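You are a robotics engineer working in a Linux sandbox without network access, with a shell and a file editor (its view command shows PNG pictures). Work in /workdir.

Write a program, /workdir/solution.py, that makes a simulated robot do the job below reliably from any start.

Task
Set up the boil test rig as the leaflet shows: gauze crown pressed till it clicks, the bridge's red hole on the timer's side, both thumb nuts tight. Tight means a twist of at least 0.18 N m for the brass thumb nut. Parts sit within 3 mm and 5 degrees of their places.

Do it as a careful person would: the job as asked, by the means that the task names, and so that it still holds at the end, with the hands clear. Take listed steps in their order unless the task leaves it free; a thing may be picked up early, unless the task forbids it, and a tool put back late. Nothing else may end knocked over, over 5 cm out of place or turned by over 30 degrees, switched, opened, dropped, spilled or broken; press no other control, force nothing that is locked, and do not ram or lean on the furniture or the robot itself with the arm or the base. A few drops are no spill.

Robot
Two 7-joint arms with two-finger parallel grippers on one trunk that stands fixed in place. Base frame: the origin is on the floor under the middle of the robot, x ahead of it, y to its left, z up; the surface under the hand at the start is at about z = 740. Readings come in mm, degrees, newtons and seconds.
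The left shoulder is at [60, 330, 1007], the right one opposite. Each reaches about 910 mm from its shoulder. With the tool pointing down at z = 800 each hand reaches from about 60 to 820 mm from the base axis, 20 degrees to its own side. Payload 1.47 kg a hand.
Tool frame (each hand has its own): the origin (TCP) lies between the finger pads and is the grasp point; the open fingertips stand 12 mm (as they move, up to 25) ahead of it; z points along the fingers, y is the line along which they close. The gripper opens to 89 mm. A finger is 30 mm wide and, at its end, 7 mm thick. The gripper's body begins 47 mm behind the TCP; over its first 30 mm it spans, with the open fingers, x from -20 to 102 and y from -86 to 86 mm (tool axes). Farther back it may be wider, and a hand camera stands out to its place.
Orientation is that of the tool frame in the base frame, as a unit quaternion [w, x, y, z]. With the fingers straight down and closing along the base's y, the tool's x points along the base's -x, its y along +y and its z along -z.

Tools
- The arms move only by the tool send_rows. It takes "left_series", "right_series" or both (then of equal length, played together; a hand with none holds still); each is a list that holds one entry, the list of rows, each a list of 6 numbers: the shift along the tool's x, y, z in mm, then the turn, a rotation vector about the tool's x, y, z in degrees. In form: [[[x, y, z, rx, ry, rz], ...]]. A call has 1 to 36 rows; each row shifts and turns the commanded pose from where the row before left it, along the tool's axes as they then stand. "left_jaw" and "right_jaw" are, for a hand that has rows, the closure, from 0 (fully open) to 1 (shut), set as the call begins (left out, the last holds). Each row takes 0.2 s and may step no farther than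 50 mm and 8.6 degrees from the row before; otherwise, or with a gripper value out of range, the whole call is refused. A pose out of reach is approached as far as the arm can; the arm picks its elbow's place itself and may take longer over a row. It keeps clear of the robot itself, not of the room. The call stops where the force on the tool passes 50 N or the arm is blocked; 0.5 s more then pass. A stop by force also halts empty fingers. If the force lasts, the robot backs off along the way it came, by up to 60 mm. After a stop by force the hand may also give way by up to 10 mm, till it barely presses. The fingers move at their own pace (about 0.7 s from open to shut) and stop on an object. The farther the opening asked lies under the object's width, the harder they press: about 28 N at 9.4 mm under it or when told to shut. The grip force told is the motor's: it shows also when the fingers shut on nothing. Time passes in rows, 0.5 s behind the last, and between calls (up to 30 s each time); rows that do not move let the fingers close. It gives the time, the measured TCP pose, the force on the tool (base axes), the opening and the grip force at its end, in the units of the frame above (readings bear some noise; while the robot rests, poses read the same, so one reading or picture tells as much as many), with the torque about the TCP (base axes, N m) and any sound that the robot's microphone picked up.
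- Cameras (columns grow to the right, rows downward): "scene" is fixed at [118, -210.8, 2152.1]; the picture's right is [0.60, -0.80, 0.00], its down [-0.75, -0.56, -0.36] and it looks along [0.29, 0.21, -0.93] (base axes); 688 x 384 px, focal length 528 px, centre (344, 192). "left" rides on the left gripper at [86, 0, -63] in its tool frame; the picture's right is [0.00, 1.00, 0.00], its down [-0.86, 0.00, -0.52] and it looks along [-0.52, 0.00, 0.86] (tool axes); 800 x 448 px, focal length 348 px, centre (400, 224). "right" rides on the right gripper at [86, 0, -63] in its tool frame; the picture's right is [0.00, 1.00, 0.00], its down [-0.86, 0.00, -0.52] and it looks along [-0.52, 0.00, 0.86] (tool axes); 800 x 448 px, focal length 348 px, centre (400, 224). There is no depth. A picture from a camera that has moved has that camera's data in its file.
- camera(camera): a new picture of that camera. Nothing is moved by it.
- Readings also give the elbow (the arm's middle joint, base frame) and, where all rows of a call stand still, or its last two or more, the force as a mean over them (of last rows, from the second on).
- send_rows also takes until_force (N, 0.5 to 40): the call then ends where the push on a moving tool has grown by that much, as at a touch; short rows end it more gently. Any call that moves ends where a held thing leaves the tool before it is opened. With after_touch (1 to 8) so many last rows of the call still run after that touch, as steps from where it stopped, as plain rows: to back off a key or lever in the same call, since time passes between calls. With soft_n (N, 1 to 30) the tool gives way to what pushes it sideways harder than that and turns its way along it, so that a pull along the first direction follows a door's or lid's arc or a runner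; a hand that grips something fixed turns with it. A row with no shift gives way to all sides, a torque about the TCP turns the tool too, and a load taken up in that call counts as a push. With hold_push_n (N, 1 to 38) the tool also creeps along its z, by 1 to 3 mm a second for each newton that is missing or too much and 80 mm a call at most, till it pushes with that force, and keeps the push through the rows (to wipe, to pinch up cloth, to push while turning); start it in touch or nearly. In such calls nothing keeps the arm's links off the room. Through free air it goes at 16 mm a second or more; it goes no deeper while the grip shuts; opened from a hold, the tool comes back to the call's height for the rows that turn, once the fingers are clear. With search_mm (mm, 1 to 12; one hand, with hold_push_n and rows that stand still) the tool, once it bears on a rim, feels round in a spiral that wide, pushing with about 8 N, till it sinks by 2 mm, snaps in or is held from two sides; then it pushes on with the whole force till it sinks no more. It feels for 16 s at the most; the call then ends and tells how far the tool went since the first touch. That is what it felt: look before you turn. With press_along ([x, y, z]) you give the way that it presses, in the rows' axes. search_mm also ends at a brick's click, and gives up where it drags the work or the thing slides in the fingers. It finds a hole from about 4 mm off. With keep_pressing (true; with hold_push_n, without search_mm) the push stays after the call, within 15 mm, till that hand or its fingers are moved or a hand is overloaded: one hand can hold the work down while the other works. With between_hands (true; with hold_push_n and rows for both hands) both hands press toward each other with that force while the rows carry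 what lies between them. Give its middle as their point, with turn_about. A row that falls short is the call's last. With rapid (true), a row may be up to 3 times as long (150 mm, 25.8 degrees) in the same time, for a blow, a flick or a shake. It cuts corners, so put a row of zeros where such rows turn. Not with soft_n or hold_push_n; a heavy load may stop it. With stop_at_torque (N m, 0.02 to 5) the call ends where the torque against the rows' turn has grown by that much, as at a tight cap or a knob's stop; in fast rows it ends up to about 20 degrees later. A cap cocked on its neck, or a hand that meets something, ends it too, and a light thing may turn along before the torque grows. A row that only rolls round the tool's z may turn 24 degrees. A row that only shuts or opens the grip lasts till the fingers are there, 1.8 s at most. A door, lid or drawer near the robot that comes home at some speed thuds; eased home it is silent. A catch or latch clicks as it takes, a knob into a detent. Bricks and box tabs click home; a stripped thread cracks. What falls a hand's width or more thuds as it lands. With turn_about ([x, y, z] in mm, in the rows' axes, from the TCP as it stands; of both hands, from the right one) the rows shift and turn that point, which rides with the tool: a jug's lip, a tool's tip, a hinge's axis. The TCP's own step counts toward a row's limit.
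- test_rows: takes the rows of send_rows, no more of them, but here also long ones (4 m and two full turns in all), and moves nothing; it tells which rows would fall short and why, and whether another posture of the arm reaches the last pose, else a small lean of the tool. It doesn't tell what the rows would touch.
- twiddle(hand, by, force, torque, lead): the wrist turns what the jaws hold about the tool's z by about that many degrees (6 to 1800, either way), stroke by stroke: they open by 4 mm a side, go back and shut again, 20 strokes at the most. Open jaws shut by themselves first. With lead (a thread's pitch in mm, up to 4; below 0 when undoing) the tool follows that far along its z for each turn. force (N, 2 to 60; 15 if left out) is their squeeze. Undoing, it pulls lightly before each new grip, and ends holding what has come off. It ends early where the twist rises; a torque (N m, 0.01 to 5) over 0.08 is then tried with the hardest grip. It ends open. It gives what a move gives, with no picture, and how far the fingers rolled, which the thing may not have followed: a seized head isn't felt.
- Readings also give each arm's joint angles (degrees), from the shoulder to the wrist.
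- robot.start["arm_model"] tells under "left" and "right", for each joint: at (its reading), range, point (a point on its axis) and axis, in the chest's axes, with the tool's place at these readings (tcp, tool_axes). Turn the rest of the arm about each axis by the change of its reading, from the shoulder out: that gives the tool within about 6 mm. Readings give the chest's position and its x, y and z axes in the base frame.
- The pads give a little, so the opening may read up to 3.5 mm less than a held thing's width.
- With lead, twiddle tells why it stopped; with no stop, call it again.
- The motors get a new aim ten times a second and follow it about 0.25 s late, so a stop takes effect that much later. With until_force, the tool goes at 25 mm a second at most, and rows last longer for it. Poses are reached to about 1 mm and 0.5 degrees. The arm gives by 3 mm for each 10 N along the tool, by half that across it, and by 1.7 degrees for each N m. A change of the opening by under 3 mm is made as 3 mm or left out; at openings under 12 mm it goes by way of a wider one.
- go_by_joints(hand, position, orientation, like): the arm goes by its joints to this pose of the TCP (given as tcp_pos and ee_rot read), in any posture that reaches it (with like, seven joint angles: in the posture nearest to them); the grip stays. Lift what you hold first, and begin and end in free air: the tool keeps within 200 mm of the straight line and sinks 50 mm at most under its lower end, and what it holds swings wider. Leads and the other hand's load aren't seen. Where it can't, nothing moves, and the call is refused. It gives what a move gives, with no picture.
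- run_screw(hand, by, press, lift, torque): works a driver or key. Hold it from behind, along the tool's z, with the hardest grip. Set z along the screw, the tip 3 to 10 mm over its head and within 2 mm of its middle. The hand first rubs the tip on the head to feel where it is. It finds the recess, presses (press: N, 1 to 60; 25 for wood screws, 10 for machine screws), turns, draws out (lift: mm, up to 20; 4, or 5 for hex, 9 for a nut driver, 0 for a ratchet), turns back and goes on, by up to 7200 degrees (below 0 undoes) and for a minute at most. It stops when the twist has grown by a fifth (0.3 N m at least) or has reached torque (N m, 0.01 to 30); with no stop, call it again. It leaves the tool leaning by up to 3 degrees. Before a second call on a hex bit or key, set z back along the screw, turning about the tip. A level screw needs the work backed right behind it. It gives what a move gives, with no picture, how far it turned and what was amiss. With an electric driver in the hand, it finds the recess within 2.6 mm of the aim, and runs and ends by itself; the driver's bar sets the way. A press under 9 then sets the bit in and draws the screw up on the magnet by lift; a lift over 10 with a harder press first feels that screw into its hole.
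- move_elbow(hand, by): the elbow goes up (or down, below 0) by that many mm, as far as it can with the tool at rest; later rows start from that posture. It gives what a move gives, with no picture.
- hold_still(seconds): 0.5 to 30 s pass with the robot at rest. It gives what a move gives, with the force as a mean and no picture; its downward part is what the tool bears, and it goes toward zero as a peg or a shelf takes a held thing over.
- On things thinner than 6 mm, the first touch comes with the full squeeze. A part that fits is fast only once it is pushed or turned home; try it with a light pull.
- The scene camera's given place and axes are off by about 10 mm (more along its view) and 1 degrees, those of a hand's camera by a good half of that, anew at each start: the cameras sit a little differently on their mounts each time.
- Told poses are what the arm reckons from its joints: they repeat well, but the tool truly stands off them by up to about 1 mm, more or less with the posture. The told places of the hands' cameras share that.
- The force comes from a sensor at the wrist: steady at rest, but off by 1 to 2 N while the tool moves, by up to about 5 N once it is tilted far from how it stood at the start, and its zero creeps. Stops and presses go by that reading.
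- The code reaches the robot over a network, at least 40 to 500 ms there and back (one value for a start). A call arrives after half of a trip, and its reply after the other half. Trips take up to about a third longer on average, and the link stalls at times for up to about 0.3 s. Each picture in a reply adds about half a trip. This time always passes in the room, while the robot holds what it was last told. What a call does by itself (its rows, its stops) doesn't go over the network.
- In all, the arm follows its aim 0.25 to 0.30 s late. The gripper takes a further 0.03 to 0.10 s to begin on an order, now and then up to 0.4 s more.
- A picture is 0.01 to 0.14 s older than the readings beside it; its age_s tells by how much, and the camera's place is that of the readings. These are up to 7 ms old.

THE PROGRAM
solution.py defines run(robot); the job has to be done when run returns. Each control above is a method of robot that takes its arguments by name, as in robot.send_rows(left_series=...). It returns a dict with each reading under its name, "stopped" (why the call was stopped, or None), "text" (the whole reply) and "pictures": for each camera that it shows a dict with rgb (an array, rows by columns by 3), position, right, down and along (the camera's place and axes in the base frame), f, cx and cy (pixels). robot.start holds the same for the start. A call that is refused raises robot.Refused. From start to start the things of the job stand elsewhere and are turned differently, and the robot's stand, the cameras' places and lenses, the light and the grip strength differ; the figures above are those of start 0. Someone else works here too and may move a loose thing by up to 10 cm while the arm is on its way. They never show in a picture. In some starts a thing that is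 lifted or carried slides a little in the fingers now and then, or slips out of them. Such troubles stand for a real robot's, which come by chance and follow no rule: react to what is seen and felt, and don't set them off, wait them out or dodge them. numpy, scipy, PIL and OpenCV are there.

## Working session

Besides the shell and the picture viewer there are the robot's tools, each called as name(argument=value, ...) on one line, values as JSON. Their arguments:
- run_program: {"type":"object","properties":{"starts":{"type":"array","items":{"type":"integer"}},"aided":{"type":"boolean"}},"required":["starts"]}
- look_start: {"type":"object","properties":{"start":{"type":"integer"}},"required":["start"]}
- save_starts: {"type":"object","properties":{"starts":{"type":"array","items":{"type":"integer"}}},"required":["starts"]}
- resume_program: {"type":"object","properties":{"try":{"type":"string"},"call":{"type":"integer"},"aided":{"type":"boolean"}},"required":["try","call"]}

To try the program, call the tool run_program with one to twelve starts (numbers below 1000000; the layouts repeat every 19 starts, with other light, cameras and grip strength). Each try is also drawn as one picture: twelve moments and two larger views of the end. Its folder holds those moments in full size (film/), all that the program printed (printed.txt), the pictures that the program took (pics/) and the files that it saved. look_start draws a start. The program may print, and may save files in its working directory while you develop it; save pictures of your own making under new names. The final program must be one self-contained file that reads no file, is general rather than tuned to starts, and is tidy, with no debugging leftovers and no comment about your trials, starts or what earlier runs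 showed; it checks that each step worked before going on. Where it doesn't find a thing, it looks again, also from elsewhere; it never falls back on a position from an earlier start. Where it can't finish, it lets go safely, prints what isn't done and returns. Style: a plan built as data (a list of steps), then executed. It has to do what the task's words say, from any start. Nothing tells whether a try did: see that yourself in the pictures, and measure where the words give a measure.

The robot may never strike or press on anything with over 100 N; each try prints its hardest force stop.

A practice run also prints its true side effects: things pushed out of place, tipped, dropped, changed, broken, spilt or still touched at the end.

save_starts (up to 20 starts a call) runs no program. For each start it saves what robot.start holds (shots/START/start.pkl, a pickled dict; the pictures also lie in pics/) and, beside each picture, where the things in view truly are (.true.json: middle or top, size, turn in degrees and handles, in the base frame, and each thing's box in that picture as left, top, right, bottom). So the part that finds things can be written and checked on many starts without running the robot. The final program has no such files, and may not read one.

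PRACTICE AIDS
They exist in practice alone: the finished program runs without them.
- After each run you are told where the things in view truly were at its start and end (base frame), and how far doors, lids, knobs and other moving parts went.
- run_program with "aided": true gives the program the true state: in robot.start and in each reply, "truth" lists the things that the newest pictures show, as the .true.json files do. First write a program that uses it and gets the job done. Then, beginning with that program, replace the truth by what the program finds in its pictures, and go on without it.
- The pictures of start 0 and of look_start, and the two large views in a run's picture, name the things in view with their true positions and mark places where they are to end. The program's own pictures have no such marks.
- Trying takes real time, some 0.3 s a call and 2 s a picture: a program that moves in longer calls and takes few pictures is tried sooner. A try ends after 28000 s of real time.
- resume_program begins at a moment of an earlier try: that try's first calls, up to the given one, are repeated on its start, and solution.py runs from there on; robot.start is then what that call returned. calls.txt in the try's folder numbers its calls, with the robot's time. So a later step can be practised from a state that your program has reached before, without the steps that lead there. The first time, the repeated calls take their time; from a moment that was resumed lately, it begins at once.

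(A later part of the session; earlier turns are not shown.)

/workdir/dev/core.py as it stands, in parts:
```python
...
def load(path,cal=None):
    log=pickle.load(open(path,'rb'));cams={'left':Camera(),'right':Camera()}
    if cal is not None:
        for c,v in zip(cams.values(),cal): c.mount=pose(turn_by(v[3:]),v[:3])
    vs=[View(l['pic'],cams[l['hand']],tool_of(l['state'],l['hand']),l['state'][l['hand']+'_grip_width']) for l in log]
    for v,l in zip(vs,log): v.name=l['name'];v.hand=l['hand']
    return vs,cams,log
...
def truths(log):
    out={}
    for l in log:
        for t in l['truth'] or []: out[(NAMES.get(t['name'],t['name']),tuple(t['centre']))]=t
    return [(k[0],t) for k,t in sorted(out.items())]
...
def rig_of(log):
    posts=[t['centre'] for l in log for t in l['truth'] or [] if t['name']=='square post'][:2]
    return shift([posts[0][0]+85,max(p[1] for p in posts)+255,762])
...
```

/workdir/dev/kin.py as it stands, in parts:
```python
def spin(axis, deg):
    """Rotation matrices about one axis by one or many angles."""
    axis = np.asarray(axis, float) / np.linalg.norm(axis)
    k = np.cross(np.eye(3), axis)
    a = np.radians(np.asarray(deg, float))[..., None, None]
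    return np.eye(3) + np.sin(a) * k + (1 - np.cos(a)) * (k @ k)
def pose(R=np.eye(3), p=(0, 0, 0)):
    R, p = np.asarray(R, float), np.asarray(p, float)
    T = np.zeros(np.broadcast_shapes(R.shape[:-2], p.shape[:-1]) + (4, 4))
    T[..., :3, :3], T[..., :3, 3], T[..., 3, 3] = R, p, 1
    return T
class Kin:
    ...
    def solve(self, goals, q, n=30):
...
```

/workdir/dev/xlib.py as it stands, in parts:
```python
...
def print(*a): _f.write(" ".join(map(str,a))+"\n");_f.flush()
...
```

```bash
cd /workdir && cat src/35_search.py dev/core.py dev/kin.py dev/xlib.py dev/t.py
```

```text
# ---------------------------------------------------------------- searching

# Rounds of a search: sharpness of the cues, how far poses are shaken, trials for each pose, poses kept.
CLIMB = ((0, 8, 12, 150), (0, 6, 12, 90), (1, 5, 20, 60), (1, 4, 20, 40), (2, 3, 30, 20), (2, 2, 30, 12), (2, 1.5, 30, 6))


def middles_of(shape, poses):
    return poses[..., :3, :3] @ shape.middle + poses[..., :3, 3]


def settle(shape, poses):
    """Lowers or raises poses till they touch the ground."""
    points = shape.hull @ poses[..., :3, :3].swapaxes(-1, -2) + poses[..., None, :3, 3]
    return shift(np.multiply.outer((ground(points) - points[..., 2]).max(-1), Z)) @ poses


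def spots_in(lo, hi, gap=8):
    return np.stack(np.meshgrid(*(spaced(a, b, gap) for a, b in zip(lo, hi))), -1).reshape(-1, len(lo))


def guesses(name, spots, tilts):
    """Poses in which a thing can rest with its middle over the spots, flat or over the board's edge."""
    shape, period = SHAPES[name], RESTS[name][1]
    spots = np.c_[spots, np.zeros(len(spots))]
    sides = np.c_[BOARD[0] - spots[:, :2], spots[:, :2] - BOARD[1]]
    for tilt in tilts:
        span = period if tilt in (0, 180) else 360
        yaws = spaced(0, span, np.degrees(min(12 / shape.radius, .35))) if span else np.zeros(1)
        flat = spin(Z, yaws) @ spin(Y, tilt)
        cases = [(flat, spots, ground(spots))]
        for side, outward in enumerate((-X, -Y, X, Y)):
            near = spots[(sides.argmax(1) == side) & (np.abs(sides[:, side]) < .7 * shape.radius)]
            cases += [(spin(np.cross(Z, outward), lean) @ flat, near, BENCH_Z) for lean in (12, 26)]
        for R, at, floor in cases:
            low = ((shape.hull - shape.middle) @ R[:, 2].T).min(0)
            middles = at[:, None] + np.multiply.outer(np.reshape(floor, (-1, 1)) - low, Z)
            yield pose(R, middles - R @ shape.middle).reshape(-1, 4, 4)


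class Search:
    """Looks for a shape in some views, leaving aside what the things of a scene explain."""

    def __init__(self, name, views, scene=()):
        self.name, self.shape, self.views, self.scene = name, SHAPES[name], views, scene
        self.twins = TWINS.get(name, np.eye(4)[None])
        self.masks = [view.unexplained(scene) for view in views]

    def rate(self, poses, level, samples=48):
        """How well each of many poses suits the views' cues."""
        total, count = np.zeros((2, 2, len(poses)))
        for view, mask in zip(self.views, self.masks):
            middles, local = view.project(middles_of(self.shape, poses))
            border = view.f * self.shape.radius / np.maximum(local[:, 2:], 1) / 2
            shown = np.flatnonzero(((middles > -border) & (middles < view.size + border)).all(1) & (local[:, 2] > 40))
            for part in np.array_split(shown, len(shown) * samples // 50000 + 1):
                M = (inverse(view.pose) @ poses[part]).astype(np.float32)
                bearing = -np.einsum("nij,ni->nj", M[:, :3, :3], local[part]) @ BEARINGS.T
                rows = self.shape.looks[bearing.argmax(1), :samples].transpose(0, 2, 1)
                p, d = M[:, :3, :3] @ rows[:, :3] + M[:, :3, 3:], M[:, :3, :3] @ rows[:, 3:6]
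                x, y = p[:, 0] / np.maximum(p[:, 2], 1), p[:, 1] / np.maximum(p[:, 2], 1)
                way = np.arctan2(d[:, 1] - y * d[:, 2], d[:, 0] - x * d[:, 2]) * (8 / np.pi) + 12.5
                channel = np.where(rows[:, 6] < 0, way.astype(np.int32) % 8, 8 + rows[:, 6].astype(np.int32))
                u, v = (np.clip(a * (view.f / 2) + (c / 2 + .25), 0, n - 1).astype(np.int32)
                        for a, c, n in zip((x, y), view.centre.tolist(), mask.shape[::-1]))
                pixel = v * mask.shape[1] + u
                usable = mask.ravel()[pixel]
                values = view.cues[level].ravel()[channel * mask.size + pixel]
                for kind, used in enumerate((usable & (channel < 8), usable & (channel >= 8))):
                    total[kind, part] += (values * used).mean(1) / 100
                    count[kind, part] += used.mean(1)
        edges, colour = total[0] / (count[0] + .1 * len(self.views) ** .7), (total[1] + .004) / (count[1] + .02)
        return edges * np.minimum(.15 + 2.5 * colour, .85 + .4 * colour) if any(self.shape.paint) else edges

    def leaders(self, poses, scores, count, gap):
        """The best poses, no two of which are alike."""
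        poses = poses[np.argsort(-scores)[:60 * count]]
        keys = np.c_[middles_of(self.shape, poses), poses[:, :3, 2] * self.shape.radius,
                     poses[:, :3, 0] * self.shape.radius * min(RESTS[self.name][1], 180) / 360]
        tree, free, picks = cKDTree(keys), np.ones(len(keys), bool), []
        while free.any() and len(picks) < count:
            picks.append(free.argmax())
            free[tree.query_ball_point(keys[picks[-1]], gap)] = False
        return poses[picks]

    def fittest(self, trials, level, count, gap):
        """Of each row of trial poses the best one, and of these the leaders."""
        scores = self.rate(trials.reshape(-1, 4, 4), level).reshape(trials.shape[:2])
        return self.leaders(trials[np.arange(len(trials)), scores.argmax(1)], scores.max(1), count, gap)

    def climb(self, poses, grounded):
        """Shakes rough poses towards better ones, and keeps the best few."""
        dice = np.random.default_rng(0)
        for level, stray, tries, count in CLIMB:
            middles = middles_of(self.shape, poses)[:, None]
            shake = dice.normal(0, stray, (len(poses), tries, 6)) * dice.random((len(poses), tries, 1))
            shake[:, 0] = 0
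            R = turn_by(np.degrees(shake[..., 3:] / self.shape.radius).reshape(-1, 3)).reshape(-1, tries, 3, 3)
            trials = shift(middles + shake[..., :3]) @ pose(R) @ shift(-middles) @ poses[:, None]
            if grounded and level == 0:
                trials = settle(self.shape, trials)
            poses = self.fittest(trials, level, count, stray + 1)
            if level == 1:
                poses = self.fittest(poses[:, None] @ self.twins, level, count, stray + 1)
        return poses

    def belief(self, T):
        """How well the views bear out a pose, by edges and colours."""
        return (support(self.shape, T, self.views, self.scene)[0] + self.rate(T[None], 2)[0]) / 2

    def polish(self, T):
        """Fits a pose closely. A thing on level ground stands exactly flat."""
        T = fit(self.shape, T, self.views, self.scene, (3, 2, 1.5), (3, 4), 2)
        upright = Z * np.sign(T[2, 2])
        flat = swing(turn_onto(T[:3, 2], upright), middles_of(self.shape, T)) @ T
        flat = settle(self.shape, flat)
        middle = middles_of(self.shape, flat)
        if angle(T[:3, 2], upright) < 10 and abs(middle[2] - middles_of(self.shape, T)[2]) < 5:
            flat = fit(self.shape, flat, self.views, self.scene, (3, 2, 1.5), (3, 3, .03, .01, .01, 4), 2)
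            if self.belief(flat) > self.belief(T) - .02:
                return flat
        return T

    def best(self, batches, grounded=True, gap=10):
        """The best pose that grows out of batches of rough ones, with the belief in it."""
        poses = np.vstack([poses[np.argsort(-self.rate(poses, 0, 12))[:len(poses) // 25 + 200]] for poses in batches])
        poses = self.climb(self.leaders(poses, self.rate(poses, 0), 300, gap), grounded)
        T = max((fit(self.shape, T, self.views, self.scene, (3, 2, 1.5), (3, 4), 2) for T in poses), key=self.belief)
        T = max(T @ self.twins, key=lambda T: support(self.shape, T, self.views, self.scene)[0] + .01 * T[2, 2])
        T = self.polish(T)
        return T, self.belief(T)

    def near(self, T, grounded=True):
        """The best pose close to one that is roughly known."""
        middle, dice = middles_of(self.shape, T), np.random.default_rng(1)
        R = turn_by(dice.normal(0, min(15, 500 / self.shape.radius), (3000, 3)))
        poses = shift(middle + dice.normal(0, 5, (3000, 3))) @ pose(R) @ shift(-middle) @ T
        polished = self.polish(T)
        return max(self.best([poses], False, 4), (polished, self.belief(polished)), key=lambda pair: pair[1])
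import glob,pickle,time,sys,os,json
for _f in sorted(glob.glob('/workdir/src/*.py')): exec(compile(open(_f).read(),_f,'exec'))
np.set_printoptions(precision=2,suppress=True,linewidth=170)
def tool_of(state,h):
    q=state[h+'_ee_rot'];return pose(Rotation.from_quat([*q[1:],q[0]]).as_matrix(),state[h+'_tcp_pos'])
def load(path,cal=None):
    log=pickle.load(open(path,'rb'));cams={'left':Camera(),'right':Camera()}
    if cal is not None:
        for c,v in zip(cams.values(),cal): c.mount=pose(turn_by(v[3:]),v[:3])
    vs=[View(l['pic'],cams[l['hand']],tool_of(l['state'],l['hand']),l['state'][l['hand']+'_grip_width']) for l in log]
    for v,l in zip(vs,log): v.name=l['name'];v.hand=l['hand']
    return vs,cams,log
def vec(T): return np.r_[T[:3,3],turn_of(T[:3,:3])]
def overlay(view,things,box=None,sc=3,scene=(),pad=12,size=None,label=''):
    P=[]
    for shape,T in things:
        e=view.edges(shape,T,scene)
        if len(e):
            _,_,st,off=view.match(e,T,1.5);P.append(np.c_[view.project(carry(T,e[:,:3]))[0],st*np.exp(-(off/.9)**2)])
    P=np.vstack(P) if P else np.zeros((0,3))
    if box is None:
        uv=np.vstack([view.project(carry(T,s.skin))[0] for s,T in things]);c=(uv.min(0)+uv.max(0))/2;h=np.ptp(uv,axis=0).max()/2+pad
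        box=(*(c-h),*(c+h))
        if size: sc=size/(2*h)
    w,h=int(round((box[2]-box[0])*sc)),int(round((box[3]-box[1])*sc))
    im=cv2.warpAffine(view.rgb[:,:,::-1].copy(),np.array([[sc,0,-box[0]*sc],[0,sc,-box[1]*sc]],float),(w,h),flags=cv2.INTER_CUBIC)
    im=(255*(im/255.)**.75).astype('u1')
    for u,v,g in P: cv2.circle(im,(int(16*(u-box[0])*sc),int(16*(v-box[1])*sc)),12,(0,255,0) if g>.4 else (0,0,255),-1,cv2.LINE_AA,4)
    cv2.putText(im,label,(2,11),0,.4,(0,255,255),1)
    return im
def grid(ims,cols,out='/tmp/a.png'):
    h=max(i.shape[0] for i in ims);w=max(i.shape[1] for i in ims)
    ims=[np.pad(i,((0,h-i.shape[0]),(0,w-i.shape[1]),(0,0))) for i in ims]
    while len(ims)%cols: ims.append(ims[0]*0)
    cv2.imwrite(out,np.vstack([np.hstack(ims[i:i+cols]) for i in range(0,len(ims),cols)]))
NAMES={'cream heat pad':'pad','blue burner cup':'cup','black felt wick':'wick','tall mesh pot stand':'stand','tapered test pot':'pot','vented test pot lid':'lid','half windscreen':'screen','square post':'post','thermometer bridge':'bridge','blue dial thermometer':'blue','red dial thermometer':'red','yellow timer':'timer','gauze crown':'crown','brass thumb nut':'nut'}
def truths(log):
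    out={}
    for l in log:
        for t in l['truth'] or []: out[(NAMES.get(t['name'],t['name']),tuple(t['centre']))]=t
    return [(k[0],t) for k,t in sorted(out.items())]
def ortho(view,T,ra,rb,sc,step=10,gamma=.7,lines=True):
    """picture on the xy plane of T; columns = x, rows = y"""
    A,B=np.meshgrid(np.arange(ra[0],ra[1],1/sc),np.arange(rb[0],rb[1],1/sc))
    uv=view.project(carry(T,np.stack([A,B,0*A],-1)))[0].astype('f4')
    im=cv2.remap(np.ascontiguousarray(view.rgb[:,:,::-1]),uv,None,cv2.INTER_CUBIC)
    im=(255*(im/255.)**gamma).astype('u1')
    if not lines: return im
    ov=im.copy()
    for t in range(-(-ra[0]//step)*step,ra[1],step): cv2.line(ov,(int((t-ra[0])*sc),0),(int((t-ra[0])*sc),9999),(0,255,0),1)
    for t in range(-(-rb[0]//step)*step,rb[1],step): cv2.line(ov,(0,int((t-rb[0])*sc)),(9999,int((t-rb[0])*sc)),(0,255,0),1)
    im=cv2.addWeighted(im,.8,ov,.2,0);g2=step*(1 if step*sc>34 else 2)
    for t in range(-(-ra[0]//g2)*g2,ra[1],g2): cv2.putText(im,str(t),(int((t-ra[0])*sc)+1,10),0,.35,(0,255,255),1)
    for t in range(-(-rb[0]//g2)*g2,rb[1],g2): cv2.putText(im,str(t),(0,int((t-rb[0])*sc)-1),0,.35,(0,255,255),1)
    return im
def refine_dims(builder,p,groups,reaches=(2,1.5,1.5,1.2,1.2),sigma=1.,slack=(5,5)):
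    """groups: list of [T, views, scene]; joint fit of dims and poses"""
    keys=list(p);x=np.array([p[k] for k in keys],float);x0=x.copy();n=len(x)
    for reach in reaches:
        sh=builder(**dict(zip(keys,x)));alt=[]
        for i in range(n):
            for d in (.003,-.003):
                a=builder(**dict(zip(keys,x+d*np.eye(n)[i])))
                if a.edges.shape==sh.edges.shape and a.walls.shape==sh.walls.shape: alt.append((a,d));break
        Hs=np.eye(n)/sigma**2;gs=(x-x0)/sigma**2;back=[];sup=[]
        for g in groups:
            T,views,scene=g;H=np.zeros((n+6,n+6));b=np.zeros(n+6);H[n:,n:]=np.diag(1/np.repeat(slack,6//len(slack)).astype(float)**2)
            for v in views:
                eye=carry(inverse(T),v.pose[:3,3]);E=sh.outline(eye);m=v.sees(carry(T,E[:,:3]),[(sh,T),*scene])
                if not m.any():continue
                found,normal,st,off=v.match(E[m],T,reach);P=carry(T,E[m,:3]);err,sl,_=v.misfit(P,found,normal);sl=sl@v.pose[:3,:3].T
                J=[]
                for a,d in alt:
                    A=a.outline(eye);J.append((((A[m,:3]-E[m,:3])@T[:3,:3].T)*sl).sum(1)/d if A.shape==E.shape else 0*err)
                J=np.c_[np.array(J).T,sl,np.radians(np.cross(P-T[:3,3],sl))];w=st/(1+(err/(.5*reach))**2)**2
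                H+=J.T@(J*w[:,None]);b+=J.T@(w*err);sup.append(st*np.exp(-(off/.9)**2))
            Di=np.linalg.inv(H[n:,n:]);Hs+=H[:n,:n]-H[:n,n:]@Di@H[n:,:n];gs+=b[:n]-H[:n,n:]@Di@b[n:];back.append((Di,H[n:,:n],b[n:]))
        dx=-1.4*np.linalg.solve(Hs,gs);x+=dx
        for g,(Di,B,b) in zip(groups,back):
            s=-Di@(b+B@dx);g[0]=shift(s[:3])@swing(turn_by(s[3:]),g[0][:3,3])@g[0]
    print('support %.3f'%np.concatenate(sup).mean(),{k:round(float(v),2) for k,v in zip(keys,x)})
    return dict(zip(keys,x))
def rig_of(log):
    posts=[t['centre'] for l in log for t in l['truth'] or [] if t['name']=='square post'][:2]
    return shift([posts[0][0]+85,max(p[1] for p in posts)+255,762])
def percal(vs,C,names,height=762,hands=('left','right'),report=False):
    sh=SHAPES['plate'];out=[]
    for h in hands:
        pv=[v for v in vs if v.hand==h and v.name in names]
        for it in range(2):
            Ts=[max((fit(sh,shift(d)@C,[v],reaches=(3,2,1.5),slack=(2,.3)) for d in([0,0,0],[1.5,0,0],[-1.5,0,0],[0,1.5,0],[0,-1.5,0])[:5 if it==0 else 1]),key=lambda T:support(sh,T,[v])) for v in pv]
            sup=[support(sh,T,[v])[0] for v,T in zip(pv,Ts)]
            C1=calibrate(pv,Ts,height)
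            if it==0:C=C1
        if report: print(h,vec(C1),vec(pv[0].camera.mount),np.array(sup),np.array([support(sh,C1,[v])[0] for v in pv]))
        out.append(np.r_[vec(pv[0].camera.mount),vec(C1)])
    return np.array(out)

def rigload(path,cal):
    """views in the rig frame"""
    cal=np.load(cal);vs,cams,log=load(path,cal[:,:6])
    for v in vs:
        c=cal[int(v.hand=='right'),6:];B=inverse(pose(turn_by(c[3:]),c[:3]));v.told=B@v.told;v.tool=B@v.tool
    C=rig_of(log)[:3,3];tr=[(n,dict(t,centre=np.array(t['centre'])-C)) for n,t in truths(log)]
    return vs,tr
def survey(s): return rigload(f'survey/{s}.pkl',f'dev/rig_s{s}.npy')
def true_pose(n,t):
    """pose of an upright part from truth"""
    R=spin(Z,t['yaw']+90);m=bbox(n)
    return pose(R,t['centre']-R@m)
def best_fit(sh,Ts,views,scene=(),**kw): return max((fit(sh,T,views,scene,**kw) for T in Ts),key=lambda T:support(sh,T,views,scene)[0])
def set_wood(vs):
    g=np.stack(np.meshgrid(np.arange(-220,85,5),np.arange(-370,370,5),[-10]),-1).reshape(-1,3);g=g[(abs(g[:,1])>135)|(g[:,0]<-160)]
    for v in vs[:2]: v.camera.wood=np.median(sample(v.rgb,v.project(g[v.sees(g,())])[0]),0)

def bbox(n): return (SHAPES[n].skin.min(0)+SHAPES[n].skin.max(0))/2
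def spin(axis, deg):
    """Rotation matrices about one axis by one or many angles."""
    axis = np.asarray(axis, float) / np.linalg.norm(axis)
    k = np.cross(np.eye(3), axis)
    a = np.radians(np.asarray(deg, float))[..., None, None]
    return np.eye(3) + np.sin(a) * k + (1 - np.cos(a)) * (k @ k)
def pose(R=np.eye(3), p=(0, 0, 0)):
    R, p = np.asarray(R, float), np.asarray(p, float)
    T = np.zeros(np.broadcast_shapes(R.shape[:-2], p.shape[:-1]) + (4, 4))
    T[..., :3, :3], T[..., :3, 3], T[..., 3, 3] = R, p, 1
    return T
class Kin:
    def __init__(self, start, hand):
        m = start["arm_model"][hand]
        chest = np.array(start["chest position"])
        self.q0 = np.array(m["at"]); self.lo, self.hi = np.array(m["range"]).T
        self.points = np.array(m["point"]) + chest
        self.axes = np.array(m["axis"]); self.axes /= np.linalg.norm(self.axes, axis=1)[:, None]
        self.tool = pose(Rot.from_matrix(np.array(m["tool_axes"]).T).as_matrix(), np.array(m["tcp"]) + chest)
        self.side = 1 if hand == "left" else -1
    def forward(self, q):
        T = np.tile(np.eye(4), (len(q), 1, 1)); pts, axes = [], []
        for i in range(7):
            pts.append(T[:, :3, :3] @ self.points[i] + T[:, :3, 3]); axes.append(T[:, :3, :3] @ self.axes[i])
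            R = spin(self.axes[i], q[:, i] - self.q0[i])
            T = T @ pose(R, self.points[i] - R @ self.points[i])
        return T @ self.tool, np.stack(pts, 1), np.stack(axes, 1)
    def solve(self, goals, q, n=30):
        q = np.array(np.broadcast_to(q, (len(goals), 7)), float)
        for _ in range(n):
            T, pts, axes = self.forward(q)
            e = np.c_[goals[:, :3, 3] - T[:, :3, 3], 200 * Rot.from_matrix(goals[:, :3, :3] @ T[:, :3, :3].transpose(0, 2, 1)).as_rotvec(), -.3 * q[:, 2]]
            J = np.zeros((len(q), 7, 7))
            J[:, :3] = np.cross(axes, T[:, None, :3, 3] - pts).transpose(0, 2, 1); J[:, 3:6] = 200 * axes.transpose(0, 2, 1); J[:, 6, 2] = .3 * 57.3
            Jt = J.transpose(0, 2, 1)
            d = np.degrees(np.linalg.solve(Jt @ J + 150 * np.eye(7), Jt @ e[..., None])[..., 0])
            q += d / np.maximum(1, np.abs(d).max(1, keepdims=True) / 25)
            q[:, 6] = (q[:, 6] + 180) % 360 - 180
            q[:, :6] = np.clip(q[:, :6], self.lo[:6] + 3, self.hi[:6] - 3)
        return q, np.linalg.norm(e[:, :6], axis=1)
    def natural(self, T):
        best=None
        q,e=self.solve(np.array([T]*3),np.array([[10,10,0,100,j,70,0] for j in (0,80,-80)]),50)
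        i=np.argmin(e+np.abs(q[:,4])*.01);return q[i],e[i]
def joints(x,h,p,R,like=None):
    k=Kin(x.r.start,h);q,e=k.natural(pose(R,p));t=time.time()
    try:
        x.last=x.r.go_by_joints(hand=h,position=[float(v) for v in p],orientation=q_of(R),like=[float(v) for v in q])
        x.say(h,'jt %s %.1f real %.1f err %s'%(np.round(q),e,time.time()-t,np.round(x.pose(h)[0]-p,1)))
    except x.r.Refused as ex: print('REFUSED',ex,q,e)
def jview(x,h,target,dist,yaw=0,pitch=0,name='',roll=0):
    R=ori(yaw,pitch,roll)
    joints(x,h,np.array(target,float)-R@(np.array([86,0,-63])+dist*np.array([-.518,0,.855])),R);x.pic(h,name)
import numpy as np, cv2, pickle, time, os, json
from scipy.spatial.transform import Rotation as Rot
def R_of(q): return Rot.from_quat([q[1],q[2],q[3],q[0]]).as_matrix()
def q_of(R):
    q=Rot.from_matrix(R).as_quat(); return [float(q[3]),float(q[0]),float(q[1]),float(q[2])]
_f=open("log.txt","w")
def print(*a): _f.write(" ".join(map(str,a))+"\n");_f.flush()
DOWN=np.diag([-1.,1,-1])
def ori(yaw=0,pitch=0,roll=0):
    # yaw about base z; pitch>0: fingers point away from the camera side; pitch<0: camera looks more straight down
    return Rot.from_euler('z',yaw,degrees=True).as_matrix()@Rot.from_euler('y',-pitch,degrees=True).as_matrix()@Rot.from_euler('x',roll,degrees=True).as_matrix()@DOWN
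class X:
    def __init__(s,robot):
        s.r=robot; s.last=robot.start; s.log=[]
    def pose(s,h): return np.array(s.last[h+'_tcp_pos']),R_of(s.last[h+'_ee_rot'])
    def say(s,h,tag=''):
        l=s.last
        print(tag,l['time'],h,l[h+'_tcp_pos'],l[h+'_ee_rot'],'F',l[h+'_contact_force'],'T',l[h+'_ft_torque'],'w',l[h+'_grip_width'],l[h+'_grasp_force'],'J',l[h+'_joint angles'],l['stopped'],[x for x in l['text'].split('\n') if not x.startswith(('left','right','chest','time'))])
    def move(s,h,p,R=None,step=40,jaw=None,hold=0,**kw):
        p=np.array(p,float);p0,R0=s.pose(h)
        if R is None:R=R0
        rv=Rot.from_matrix(R0.T@R).as_rotvec()
        n=int(max(np.linalg.norm(p-p0)/step,np.degrees(np.linalg.norm(rv))/8))+1
        rows=[];Rc=R0
        for i in range(n):
            rows.append(list(Rc.T@(p-p0)/n)+list(np.degrees(rv)/n));Rc=Rc@Rot.from_rotvec(rv/n).as_matrix()
        rows+=[[0]*6]*hold
        if jaw is not None: kw[h+'_jaw']=jaw
        for i in range(0,len(rows),36):
            s.last=s.r.send_rows(**{h+'_series':[[[float(v) for v in r] for r in rows[i:i+36]]]},**kw)
            if s.last['stopped']:break
        s.say(h,'mv %s err %s %s'%(np.round(p,1),np.round(s.pose(h)[0]-p,1),np.round(np.degrees(Rot.from_matrix(s.pose(h)[1]@R.T).as_rotvec()),1)))
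    def jaw(s,h,v,n=1,**kw):
        s.last=s.r.send_rows(**{h+'_series':[[[0]*6]*n],h+'_jaw':v},**kw);s.say(h,'jaw %.2f'%v)
    def pic(s,h,name=''):
        r=s.r.camera(camera=h)
        s.log.append(dict(name=name,hand=h,pic=r['pictures'][h],truth=r.get('truth'),state={k:v for k,v in s.last.items() if k not in('pictures','truth')}))
        return r['pictures'][h]
    def view(s,h,target,dist,yaw=0,pitch=0,name='',roll=0):
        R=ori(yaw,pitch,roll)
        p=np.array(target,float)-R@(np.array([86,0,-63])+dist*np.array([-.518,0,.855]))
        s.move(h,p,R);s.pic(h,name)
    def save(s):
        pickle.dump(s.log,open('log.pkl','wb'))
def run(robot):
    x=X(robot);t0=time.time()
    L,Rr='left','right';K={h:Kin(robot.start,h) for h in(L,Rr)}
    for h,s in((L,1),(Rr,-1)): joints(x,h,[400,s*230,1080],ori(s*20,-8))
    for h in (L,Rr): x.pic(h,'first')
    posts=[t['centre'] for l in x.log for t in l['truth'] if t['name']=='square post']
    C=np.array([posts[0][0]+85,max(p[1] for p in posts)+255,762.])
    for h,s in((Rr,-1),(L,1)):
        if h==Rr: joints(x,L,[330,450,1050],ori(60))
        joints(x,h,C+[0,0,180],ori(0))
        for yaw in (0,85,170,255): x.move(h,C+[0,0,180],ori(s*yaw));x.pic(h,'high')
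        for yaw in (255,170,85,0): x.move(h,C+[0,0,75],ori(s*yaw));x.pic(h,'low')
        x.jaw(h,.5);x.pic(h,'half');x.jaw(h,1);x.pic(h,'shut')
        for k in range(2):
            x.move(h,C+[0,0,32],ori(0))
            x.move(h,C+[0,0,18],ori(0),step=(1,3)[k],until_force=3);x.pic(h,'touch')
        x.move(h,C+[0,0,75],ori(0),jaw=0)
        for y in (95,-95):
            for yaw in (0,90): x.move(h,C+[0,y,75],ori(-np.sign(y)*yaw if np.sign(y)!=s else 0));x.pic(h,'socket')
        x.move(h,C+[0,0,230],ori(0))
        if h==Rr:
            for yaw in (0,90,180): x.move(h,C+[-30,-290,200],ori(s*yaw,-10));x.pic(h,'rack')
            joints(x,h,[330,s*450,1050],ori(s*60))
    x.save();print('real',time.time()-t0)
```

View /workdir/start0/pics/000_scene.png

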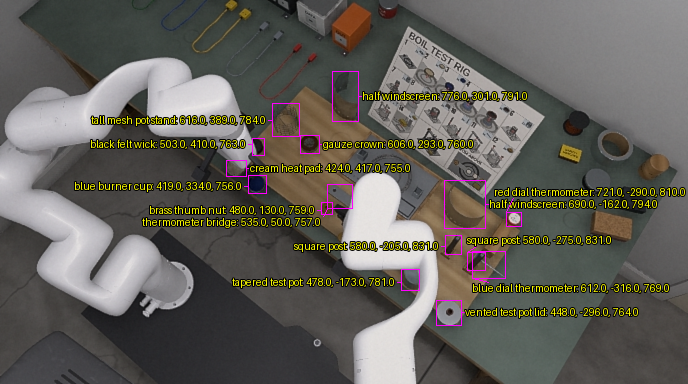

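View /workdir/start0/pics/000_right.png

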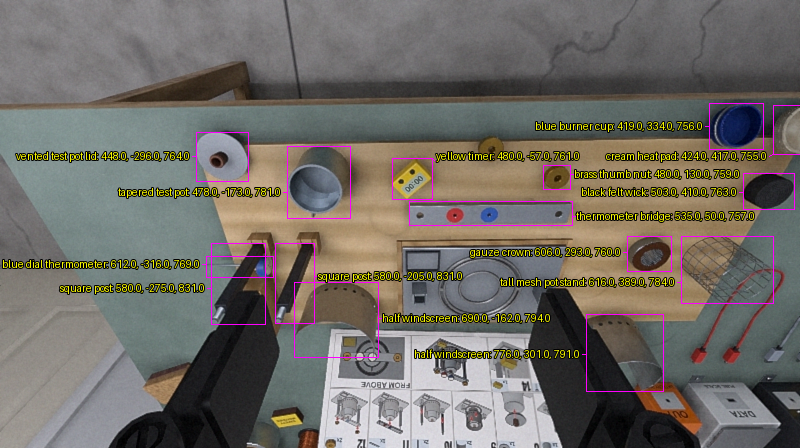

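```bash
cd /workdir && cat dev/det.py dev/det2.py summ.py; python3 summ.py 0; ls runs pics | head -50
```

```text
exec(open('dev/core.py').read())
spots=spots_in((-290,-470),(180,470))
names=sys.argv[2:] or 'leaflet bridge post post timer nut nut cup wick crown lid pad blue red pot stand screen screen'.split()
for s in eval(sys.argv[1]):
    vs,tr=survey(s);set_wood(vs);V=[v for v in vs if v.name=='board'];out=[];scene=[(SHAPES[k],np.eye(4)) for k in('board','plate')];txt=[];t=time.time()
    for n in names:
        sh=SHAPES[n];tilts=RESTS[n][0][:4 if n in('blue','red','screen') else 1]
        if n=='leaflet': T,b=Search(n,[v for v in vs if v.name!='board'],scene).best([pose(spin(Z,np.arange(-30,31,2))[:,None]@spin(Y,30),np.c_[spots_in((100,-120),(260,120)),np.full(600,-22)]).reshape(-1,4,4)],False)
        else: T,b=Search(n,V,scene).best(guesses(n,spots,tilts))
        out.append((n,T,b));scene.append((sh,T));T_=[x for m,x in tr if m==n]
        if n=='leaflet': txt.append(f'leaflet {b:.2f} ');continue
        c=carry(T,bbox(n));d=[np.linalg.norm(c-x['centre']) for x in T_];k=np.argmin(d);tl=angle(T[:3,2],Z);ok=d[k]<(4.5 if n in('screen','pot') else 3) and abs(tl-T_[k]['tilt'])<4.5
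        if ok and n in('pot','timer','bridge','screen','stand','post') and T_[k]['tilt']<3: ok=abs((np.degrees(np.arctan2(T[1,0],T[0,0]))-90-T_[k]['yaw']+RESTS[n][1]/2)%RESTS[n][1]-RESTS[n][1]/2)<5
        txt.append('%s %.2f'%(n[:3],b)+('' if ok else '[d%.1f t%d/%d @%d,%d]'%(d[k],tl,T_[k]['tilt'],c[0],c[1])).replace('@','' if n!='nut' or d[k]<40 else '~'))
    print(s,'%ds'%(time.time()-t),*txt,flush=True)
    pickle.dump(out,open(f'/tmp/det{s}.pkl','wb'))
exec(open('dev/core.py').read())
for s in eval(sys.argv[1]):
    vs,tr=survey(s);set_wood(vs);old=pickle.load(open(f'/tmp/det{s}.pkl','rb'));txt=[];t=time.time()
    for i,(n,T,b) in enumerate(old):
        if n not in sys.argv[2:]: continue
        sh=SHAPES[n];V=[v for v in vs if v.name=='board' and v.hand==('left' if T[1,3]>0 else 'right')]
        scene=[(SHAPES[k],np.eye(4)) for k in('board','plate')]+[(SHAPES[m],U) for j,(m,U,_) in enumerate(old) if j!=i]
        T,b=Search(n,V,scene).near(T);T_=[x for m,x in tr if m==n]
        c=carry(T,bbox(n));d=[np.linalg.norm(c-x['centre']) for x in T_];k=np.argmin(d);tl=angle(T[:3,2],Z)
        y=(np.degrees(np.arctan2(T[1,0],T[0,0]))-90-T_[k]['yaw']+RESTS[n][1]/2)%RESTS[n][1]-RESTS[n][1]/2 if RESTS[n][1] else 0
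        txt.append('%s %.2f[d%.1f t%d/%d y%d]'%(n[:3],b,d[k],tl,T_[k]['tilt'],y))
    print(s,'%ds'%(time.time()-t),*txt,flush=True)
import json,pickle,sys
for s in map(int,sys.argv[1:]):
    seen=[]
    st=pickle.load(open(f'shots/{s}/start.pkl','rb'))
    print('==',s,st['left_tcp_pos'],st['right_tcp_pos'],st['chest position'],st['pictures']['scene']['position'], st['pictures']['left']['f'],st['pictures']['right']['f'])
    for c in ['scene','left','right']:
        for t in json.load(open(f'shots/{s}/pics/000_{c}.true.json'))['things']:
            k=(t['name'],tuple(t['centre']))
            if k in [x[0] for x in seen]: continue
            seen.append((k,t))
    for k,t in sorted(seen,key=lambda x:x[0]):
        print('  ',t['name'].ljust(24),t['centre'],t['size'],t['yaw'],t['tilt'],t['foot_top_z'],{a:b for a,b in t.items() if a not in('name','centre','size','yaw','tilt','foot_top_z','box')} or '')
== 0 [370.4, 277.4, 1078.5] [385.7, -67.8, 1104.8] [-0.0, -0.0, 1006.8] [ 118.  -210.8 2152.1] 348.1 348.1
   black felt wick          [503.0, 410.0, 763.0] [43.0, 43.0, 21.0] -173.0 0 [752.0, 773.0] 
   blue burner cup          [419.0, 334.0, 756.0] [53.0, 53.0, 17.0] -12.0 19 [737.0, 774.0] 
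   blue dial thermometer    [612.0, -316.0, 769.0] [34.0, 34.0, 94.0] 179.0 90 [752.0, 786.0] 
   brass thumb nut          [480.0, 130.0, 759.0] [30.0, 30.0, 15.0] 135.0 0 [752.0, 767.0] 
   cream heat pad           [424.0, 417.0, 755.0] [58.0, 58.0, 12.0] -118.0 19 [736.0, 774.0] 
   gauze crown              [606.0, 293.0, 760.0] [53.0, 53.0, 16.0] -123.0 0 [752.0, 768.0] 
   half windscreen          [690.0, -162.0, 794.0] [121.0, 56.0, 84.0] 70.0 0 [752.0, 836.0] 
   half windscreen          [776.0, 301.0, 791.0] [121.0, 56.0, 84.0] 49.0 9 [740.0, 842.0] 
   red dial thermometer     [721.0, -290.0, 810.0] [34.0, 34.0, 116.0] -90.0 1 [752.0, 868.0] 
   square post              [580.0, -275.0, 831.0] [14.0, 14.0, 158.0] -90.0 0 [752.0, 910.0] 
   square post              [580.0, -205.0, 831.0] [14.0, 14.0, 158.0] -90.0 0 [752.0, 910.0] 
   tall mesh pot stand      [616.0, 389.0, 784.0] [73.0, 73.0, 63.0] 75.0 0 [752.0, 815.0] 
   tapered test pot         [478.0, -173.0, 781.0] [67.0, 83.0, 58.0] -105.0 0 [752.0, 810.0] 
   thermometer bridge       [535.0, 50.0, 757.0] [220.0, 30.0, 10.0] -90.0 0 [752.0, 762.0] 
   vented test pot lid      [448.0, -296.0, 764.0] [64.0, 64.0, 24.0] 43.0 0 [752.0, 776.0] 
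   yellow timer             [480.0, -57.0, 761.0] [44.0, 30.0, 18.0] -47.0 0 [752.0, 770.0] 
pics:

runs:
002_start0
003_start0
004_start2
005_start2
006_start1
006_start10
006_start5
007_start0
007_start11
007_start12
007_start13
007_start14
007_start2
007_start3
007_start4
007_start6
007_start7
007_start8
007_start9
008_start15
008_start16
008_start17
008_start18
009_start13
009_start8
009_start9
```

```bash
cd /workdir && ls runs/002_start0 runs/002_start0/pics runs/003_start0 | head -60; cat > dev/lay.py <<'E'
exec(open('dev/core.py').read())
for s in range(19):
    log=pickle.load(open(f'survey/{s}.pkl','rb'));C=rig_of(log)[:3,3]
    print(s,C[:2],' '.join('%s(%d,%d,t%d)'%(n[:4],*(np.array(t['centre'])-C)[:2],t['tilt']) for n,t in truths(log) if n!='post'))
E
python3 dev/lay.py
```

```text
runs/002_start0:
a.png
b.png
c.png
calls.txt
d.png
e.png
film
film.png
pics
printed.txt
solution.py

runs/002_start0/pics:
000_left.json
000_left.png
000_right.json
000_right.png
000_scene.json
000_scene.png
003_right.json
003_right.png
006_right.json
006_right.png
008_right.json
008_right.png
011_right.json
011_right.png
013_right.json
013_right.png

runs/003_start0:
calls.txt
film
film.png
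log.pkl
pics
printed.txt
solution.py
0 [665.  50.] blue(-53,-366,t90) brid(-130,0,t0) crow(-59,243,t0) cup(-246,284,t19) lid(-217,-346,t0) nut(-185,80,t0) pad(-241,367,t19) pot(-187,-223,t0) red(56,-340,t1) scre(25,-212,t0) scre(111,251,t9) stan(-49,339,t0) time(-185,-107,t0) wick(-162,360,t0)
1 [615. 100.] blue(-44,-291,t90) brid(-130,0,t0) crow(-132,186,t0) cup(-203,387,t26) lid(-182,-300,t0) nut(-215,-19,t0) nut(-177,264,t0) pad(-237,124,t21) pot(-251,-184,t16) red(-36,-345,t88) scre(75,268,t9) scre(143,-233,t90) stan(-85,300,t0) time(-203,-371,t0) wick(-117,387,t34)
2 [665.   0.] blue(4,-301,t90) brid(-130,0,t0) crow(-66,169,t0) cup(-182,273,t0) lid(-194,-334,t0) nut(-241,72,t25) nut(-227,-112,t0) pad(-182,185,t0) pot(-194,-191,t0) red(56,-340,t1) scre(43,-210,t0) scre(128,304,t7) stan(-67,328,t0) time(-33,-374,t0) wick(-218,392,t25)
3 [665. -50.] blue(6,-370,t90) brid(-130,0,t0) crow(-182,236,t0) cup(-92,379,t0) lid(-225,-330,t0) nut(-217,66,t0) pad(-218,134,t0) pot(-150,-193,t0) red(57,-340,t1) scre(65,-255,t10) scre(81,179,t10) stan(-81,198,t0) time(-195,-48,t0) wick(-10,367,t0)
4 [ 665. -100.] blue(-9,-340,t1) brid(-130,0,t0) crow(-82,255,t0) cup(-246,284,t19) lid(-215,-322,t0) nut(-222,-91,t0) nut(-195,45,t0) pad(-200,163,t0) pot(-216,-176,t0) red(57,-340,t1) scre(14,-236,t0) scre(44,243,t0) stan(-26,402,t14) time(-115,-390,t34) wick(-185,401,t18)
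5 [ 565. -100.] blue(-57,-399,t90) brid(-130,0,t0) crow(-57,398,t17) cup(-189,307,t0) lid(-205,-281,t0) nut(-224,-89,t0) nut(-161,228,t0) pad(-236,139,t22) pot(-207,-179,t0) red(57,-340,t1) scre(80,237,t7) scre(81,-230,t0) stan(-52,302,t0) time(-92,-392,t19) wick(-37,221,t0)
6 [615.  50.] blue(-43,-347,t95) brid(-130,0,t0) crow(-58,161,t0) cup(-120,400,t17) lid(-205,-322,t0) nut(-248,162,t0) pad(-178,168,t0) pot(-151,-183,t0) red(56,-340,t1) scre(51,283,t0) scre(126,-77,t0) stan(-91,287,t0) time(-119,-371,t0) wick(-244,366,t22)
7 [615. -50.] blue(-9,-340,t1) brid(-130,0,t0) crow(-57,178,t0) cup(-1,358,t0) lid(-182,-361,t0) nut(-220,-59,t0) nut(-168,196,t0) pad(-168,287,t0) pot(-198,-179,t0) red(85,-383,t87) scre(25,-228,t0) scre(59,224,t0) stan(-85,300,t0) time(-99,-215,t0) wick(-124,372,t0)
8 [565.   0.] blue(-9,-340,t1) brid(-130,0,t0) crow(-204,61,t0) cup(-182,273,t0) lid(-162,-357,t0) nut(-31,-243,t0) nut(-27,175,t0) pad(-203,142,t0) pot(-235,-137,t22) red(-150,-282,t82) scre(18,303,t0) scre(22,-171,t0) stan(-85,300,t0) test(0,0,t0) time(-115,-146,t0) wick(-239,374,t30)
9 [ 565. -100.] blue(-12,-315,t90) brid(-130,0,t0) crow(-91,204,t0) cup(-182,273,t0) lid(-166,-295,t0) nut(-196,97,t0) pad(-202,189,t0) pot(-195,-401,t15) red(57,-340,t1) scre(40,-220,t0) scre(40,250,t0) stan(-65,319,t0) time(-88,-196,t0) wick(-207,400,t18)
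10 [715. -50.] blue(-29,-281,t90) brid(-130,0,t0) crow(-80,247,t0) cup(-182,273,t0) lid(-172,-353,t0) nut(-206,103,t0) pad(-190,200,t0) pot(-217,-143,t0) red(57,-340,t1) scre(37,256,t0) scre(108,-157,t8) stan(-86,371,t0) time(-53,-195,t0) wick(-243,347,t24)
11 [665.  50.] blue(31,-226,t180) brid(-117,28,t0) crow(-208,33,t0) cup(-109,399,t18) lid(-217,-295,t0) nut(-195,-45,t0) nut(-175,221,t0) pad(-241,175,t19) pot(-214,-143,t0) red(56,-340,t1) scre(42,-221,t0) scre(63,199,t0) stan(-29,296,t0) time(-41,-173,t0) wick(-243,302,t24)
12 [ 665. -100.] blue(-67,-368,t90) brid(-126,23,t0) crow(-32,177,t0) cup(-206,322,t0) lid(-170,-342,t0) nut(-217,77,t0) pad(-222,152,t0) pot(-188,-179,t0) red(56,-340,t1) scre(31,-195,t0) scre(114,263,t8) stan(-85,300,t0) time(-75,-185,t0) wick(-124,374,t0)
13 [615.  50.] blue(-9,-340,t1) brid(-130,0,t0) crow(-51,386,t25) cup(-221,264,t0) lid(-153,-309,t0) nut(-179,113,t0) pad(-182,185,t0) pot(-226,-139,t0) red(-33,-257,t82) scre(72,205,t0) scre(97,-189,t10) stan(-41,222,t0) time(-134,-386,t25) wick(-239,350,t29)
14 [565. -50.] blue(2,-314,t90) brid(-130,0,t0) crow(-178,386,t25) cup(-223,281,t0) lid(-203,-322,t0) nut(-248,191,t0) nut(-219,-22,t0) pad(-182,185,t0) pot(-174,-190,t0) red(57,-340,t1) scre(68,242,t0) scre(99,-185,t8) stan(-88,240,t0) test(0,0,t0) time(-92,-196,t0) wick(-10,365,t0)
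15 [ 565. -100.] blue(-9,-340,t1) brid(-123,6,t0) crow(-174,223,t0) cup(-224,61,t0) lid(-205,-336,t0) nut(-18,263,t0) pad(-240,141,t19) pot(-153,-175,t0) red(-39,-260,t82) scre(50,-181,t0) scre(85,279,t7) stan(-96,378,t0) time(-64,-175,t0) wick(-237,295,t34)
16 [565. -50.] blue(-30,-315,t90) brid(-130,0,t0) crow(-88,190,t0) cup(-206,283,t0) lid(-207,-367,t0) nut(-248,134,t0) pad(-160,187,t0) pot(-174,-190,t0) red(-210,-279,t88) scre(59,251,t0) scre(108,-207,t8) stan(-57,284,t0) time(-201,-121,t0) wick(-186,394,t23)
17 [615.   0.] blue(-24,-309,t79) brid(-130,0,t0) crow(-46,187,t0) cup(-180,292,t0) lid(-182,-300,t0) nut(-228,-67,t0) nut(-195,45,t0) pad(-182,185,t0) pot(-216,-185,t0) red(58,-340,t1) scre(75,-226,t0) scre(151,306,t90) stan(-58,316,t0) time(-174,-372,t0) wick(-195,113,t0)
18 [615.  50.] blue(-42,-419,t180) brid(-130,0,t0) crow(-246,253,t17) cup(-73,396,t19) lid(-166,-361,t0) nut(-240,-52,t28) nut(-221,83,t0) pad(-1,208,t0) pot(-120,-173,t0) red(57,-340,t1) scre(54,-228,t0) scre(139,239,t47) stan(-231,361,t14) time(-246,-105,t18) wick(-195,160,t0)
```

```bash
cd /workdir && python3 -c "
import cv2
for n in 'abcde':
    print(n,cv2.imread(f'runs/002_start0/{n}.png').shape)
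"; cat runs/002_start0/calls.txt | head -20
```

```text
a (448, 800, 3)
b (448, 800, 3)
c (448, 800, 3)
d (448, 800, 3)
e (448, 800, 3)
1 1.5 s send_rows
2 5.0 s send_rows
3 5.1 s camera
4 6.3 s send_rows
5 6.4 s camera
6 9.2 s send_rows
7 9.3 s camera
8 10.6 s send_rows
9 10.7 s camera
10 14.2 s send_rows
11 14.3 s camera
```

View /workdir/runs/002_start0/a.png

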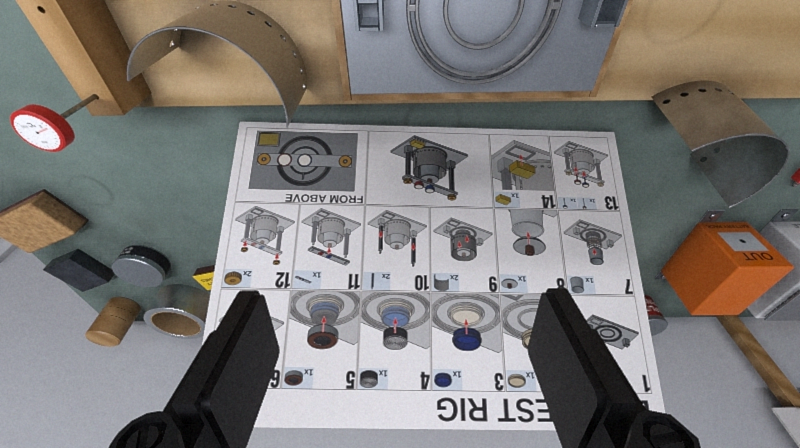

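```bash
cd /workdir && python3 -c "
import pickle,numpy as np
np.set_printoptions(precision=2,suppress=True)
s=pickle.load(open('shots/0/start.pkl','rb'));print([k for k in s])
for h in ('left','right'):
    m=s['arm_model'][h]
    for k in m: print(h,k,np.array(m[k]).round(2).tolist())
print(s['chest axes'])
"; head -c 1500 runs/009_start8/log.txt; tail -3 runs/009_start8/calls.txt
```

```text
['stopped', 'text', 'time', 'left_tcp_pos', 'left_ee_rot', 'left_contact_force', 'left_ft_torque', 'left_grip_width', 'left_grasp_force', 'left_joint angles', 'left_elbow', 'right_tcp_pos', 'right_ee_rot', 'right_contact_force', 'right_ft_torque', 'right_grip_width', 'right_grasp_force', 'right_joint angles', 'right_elbow', 'chest position', 'chest axes', 'pictures', 'arm_model']
left at [79.9, -52.58, -42.32, 125.16, -32.7, 97.46, -133.84]
left range [[-175.0, 175.0], [-116.0, 118.0], [-175.0, 175.0], [-3.0, 181.0], [-175.0, 175.0], [-95.0, 178.0], [-175.0, 175.0]]
left point [[60.0, 330.0, 0.0], [60.0, 330.0, 0.0], [19.2, 559.1, 178.0], [58.1, 542.1, 208.9], [317.5, 332.1, 318.2], [317.5, 332.1, 318.2], [370.3, 277.4, 221.2]]
left axis [[0.0, 0.0, -1.0], [0.98, 0.18, 0.0], [0.14, -0.78, -0.61], [0.66, 0.53, -0.53], [-0.69, 0.72, -0.13], [0.72, 0.69, 0.0], [-0.0, -0.0, 1.0]]
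jt [  13.  -18.   -0.  116.    4.   89. -147.] 0.0 real 0.9 err [ 0.  -0.3 -0.2] 1.3 left [400.0, 229.7, 1079.8] [-0.067, -0.172, 0.983, -0.013] F [-0.7, 0.1, 0.0] T [-0.01, -0.08, 0.0] w 88.8 0.0 J [14.1, -18.6, -0.6, 116.2, 4.2, 88.8, -147.0] None []
jt [  13.  -18.   -0.  116.    4.   89. -147.] 0.0 real 1.9 err [ 0.1 -0.3  0.1] 3.5 right [400.1, -230.3, 1080.1] [-0.068, 0.173, 0.982, 0.015] F [0.1, 0.1, -0.4] T [-0.01, 0.02, 0.01] w 88.8 0.0 J [14.2, -18.6, -0.8, 116.1, 4.4, 89.0, -146.9] None []
jt [ -24.  -36.   -0.  135.   -0.   81. -144.] 0.0 real 0.9 err [-0.1  0.2 -0.1] 5.7 left [329.9, 450.2, 1049.9] [0.002, -0.501, 0.866, -0.001] F [0.1, 0.0, -0.1] T [0.01, 0.01, -0.01] w 88.8 0.0 J [-21.1, -36.5, -2.2, 135.5, -1.2, 80.7, -142.5] None []
jt [  33.   27.    0.   85.   -0.   68. -147.] 0.0 real 1.4 err [0.2 0.7 0.4] 7.5 right [565.2, 0.7, 942.4] [-0.001, 0.003, 1.0, -0.003] F [0.6, -0.3, 0.5] T [0.06, 0.08, 0.0] w 88.8 0.1 J [30.9, 27.5, 3.0, 84.0, -1.7, 68.8, -145.5] None []
mv [565.   0. 942.] err [ 0.  -0.4 -0.7] [0.  0.  0.3] 8.4 right [565.0, -0.4, 941.3] [0.0, -0.003, 1.0, 0.0] F [0.1, 0.2, 0.0] T [-0.03, 0.01, 0.0] w 88.8 0.0 J [30.7, 27.1, 3.2, 84.8, -1.6, 68.1, -146.2] None []
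mv [565.   0. 942.] err [-0.2 -0.4  0.4] [ 0.4 -0.2 -0.1] 11.5 right [564.8, -0.4, 942.4] [-0.001, 0.676, 0.737, 0.004] F [-0.1, -0.1, 0.3] T [0.01, -0.01, 0.0] w 88.8 0.0 J [41.3, 27.0, -10.6, 85.3, 5.4, 67.7, -65.2] None []
mv [565.   0. 942.] err [-0.3 -0.8  0.7] [0.1 0.  0.1] 14.784 111.8 s send_rows
85 112.0 s camera
86 115.2 s send_rowsTraceback (most recent call last):
  File "<string>", line 7, in <module>
    for k in m: print(h,k,np.array(m[k]).round(2).tolist())
                          ~~~~~~~~~~~~~~~~~~~~^^^
numpy._core._exceptions._UFuncOutputCastingError: Cannot cast ufunc 'multiply' output from dtype('float64') to dtype('bool') with casting rule 'same_kind'
```

```bash
cd /workdir && cat > /tmp/k.py <<'E'
import pickle,numpy as np
from scipy.spatial.transform import Rotation as Rot
np.set_printoptions(precision=1,suppress=True,linewidth=170)
exec(open('dev/kin.py').read())
s=pickle.load(open('shots/0/start.pkl','rb'))
print({k:(v if k not in('at','range','point','axis') else '') for k,v in s['arm_model']['left'].items()})
k=Kin(s,'left')
for z in (800,930):
  for d in (600,650,680,700,710,715,720,725,730):
    T=pose(np.diag([-1.,1,-1])@spin([0,0,1],-90),[60+d,330,z]);q,e=k.solve(T[None],[0,10,0,100,0,70,0],200);print(z,d,q[0],e)
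E
python3 /tmp/k.py; grep -h -o "would fall short[^']*" -r runs/*/log.txt runs/*/printed.txt | head -5;  grep -h "short\|reach" runs/*/log.txt runs/*/printed.txt | cut -c1-60,230-600 | head -8
```

```text
{'at': '', 'range': '', 'point': '', 'axis': '', 'slides': [False, False, False, False, False, False, False], 'tcp': [370.4, 277.4, 71.4], 'tool_axes': [[-1.0, 0.0002, -0.001], [0.0002, 1.0, 0.0004], [0.001, 0.0004, -1.0]]}
800 600 [ -0.  36.   0.  95.   0.  49. -90.] [0.]
800 650 [ -0.   45.7  -0.   78.2  -0.   56.1 -90. ] [0.]
800 680 [ -0.   53.    0.   65.3  -0.   61.7 -90. ] [0.]
800 700 [ -0.   59.3   0.   54.   -0.   66.7 -90. ] [0.]
800 710 [ -0.   63.4  -0.   46.5  -0.   70.  -90. ] [0.]
800 715 [ -0.   66.1  -0.   41.7  -0.   72.2 -90. ] [0.]
800 720 [ -0.   69.6  -0.   35.2  -0.   75.2 -90. ] [0.]
800 725 [ -0.   76.3   0.   22.9  -0.   80.6 -90. ] [0.8]
800 730 [ -0.   76.4   0.   22.9  -0.   79.8 -90. ] [3.9]
930 600 [ -0.   26.9   0.   87.   -0.   66.2 -90. ] [0.]
930 650 [ -0.   38.6   0.   68.5  -0.   73.  -90. ] [0.]
930 680 [ -0.   48.    0.   52.6  -0.   79.4 -90. ] [0.]
930 700 [ -0.   59.5   0.   32.3  -0.   88.2 -90. ] [0.]
930 710 [ -0.   65.1   0.   22.4  -0.   91.4 -90. ] [4.6]
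930 715 [ -0.   60.4   0.   31.2  -0.   87.3 -90. ] [9.8]
930 720 [ -0.   58.    0.   35.9  -0.   84.9 -90. ] [15.6]
930 725 [ -0.   60.4   0.   31.8  -0.   87.  -90. ] [21.9]
930 730 [ -0.   58.6   0.   35.3  -0.   84.7 -90. ] [24.8]
would fall short: row 1, 2 (row 1: the arm would meet the robot
would fall short
would fall short: row 1, 2 (row 1: the arm is stretched; short by 30.0 mm and 0.0 degrees; another posture of the arm reaches the last pose)
would fall short
0.38770008087158203 {'stopped': None, 'text': 'every row is 
0.495302677154541 {'stopped': None, 'text': "right hand woulld fall short': "row 1, 2 (row 1: the arm would meet the robot's body; short by 0.0 mm and 49.0 degrees; another posture of the arm reaches the last pose)", 'pictures': {}}
0.4419517517089844 {'stopped': None, 'text': 'right hand wou: 'row 1, 2 (row 1: the arm is stretched; short by 30.0 mm and 0.0 degrees; another posture of the arm reaches the last pose)', 'pictures': {}}
right hand out of reach, approached as far as the arm can: r
```

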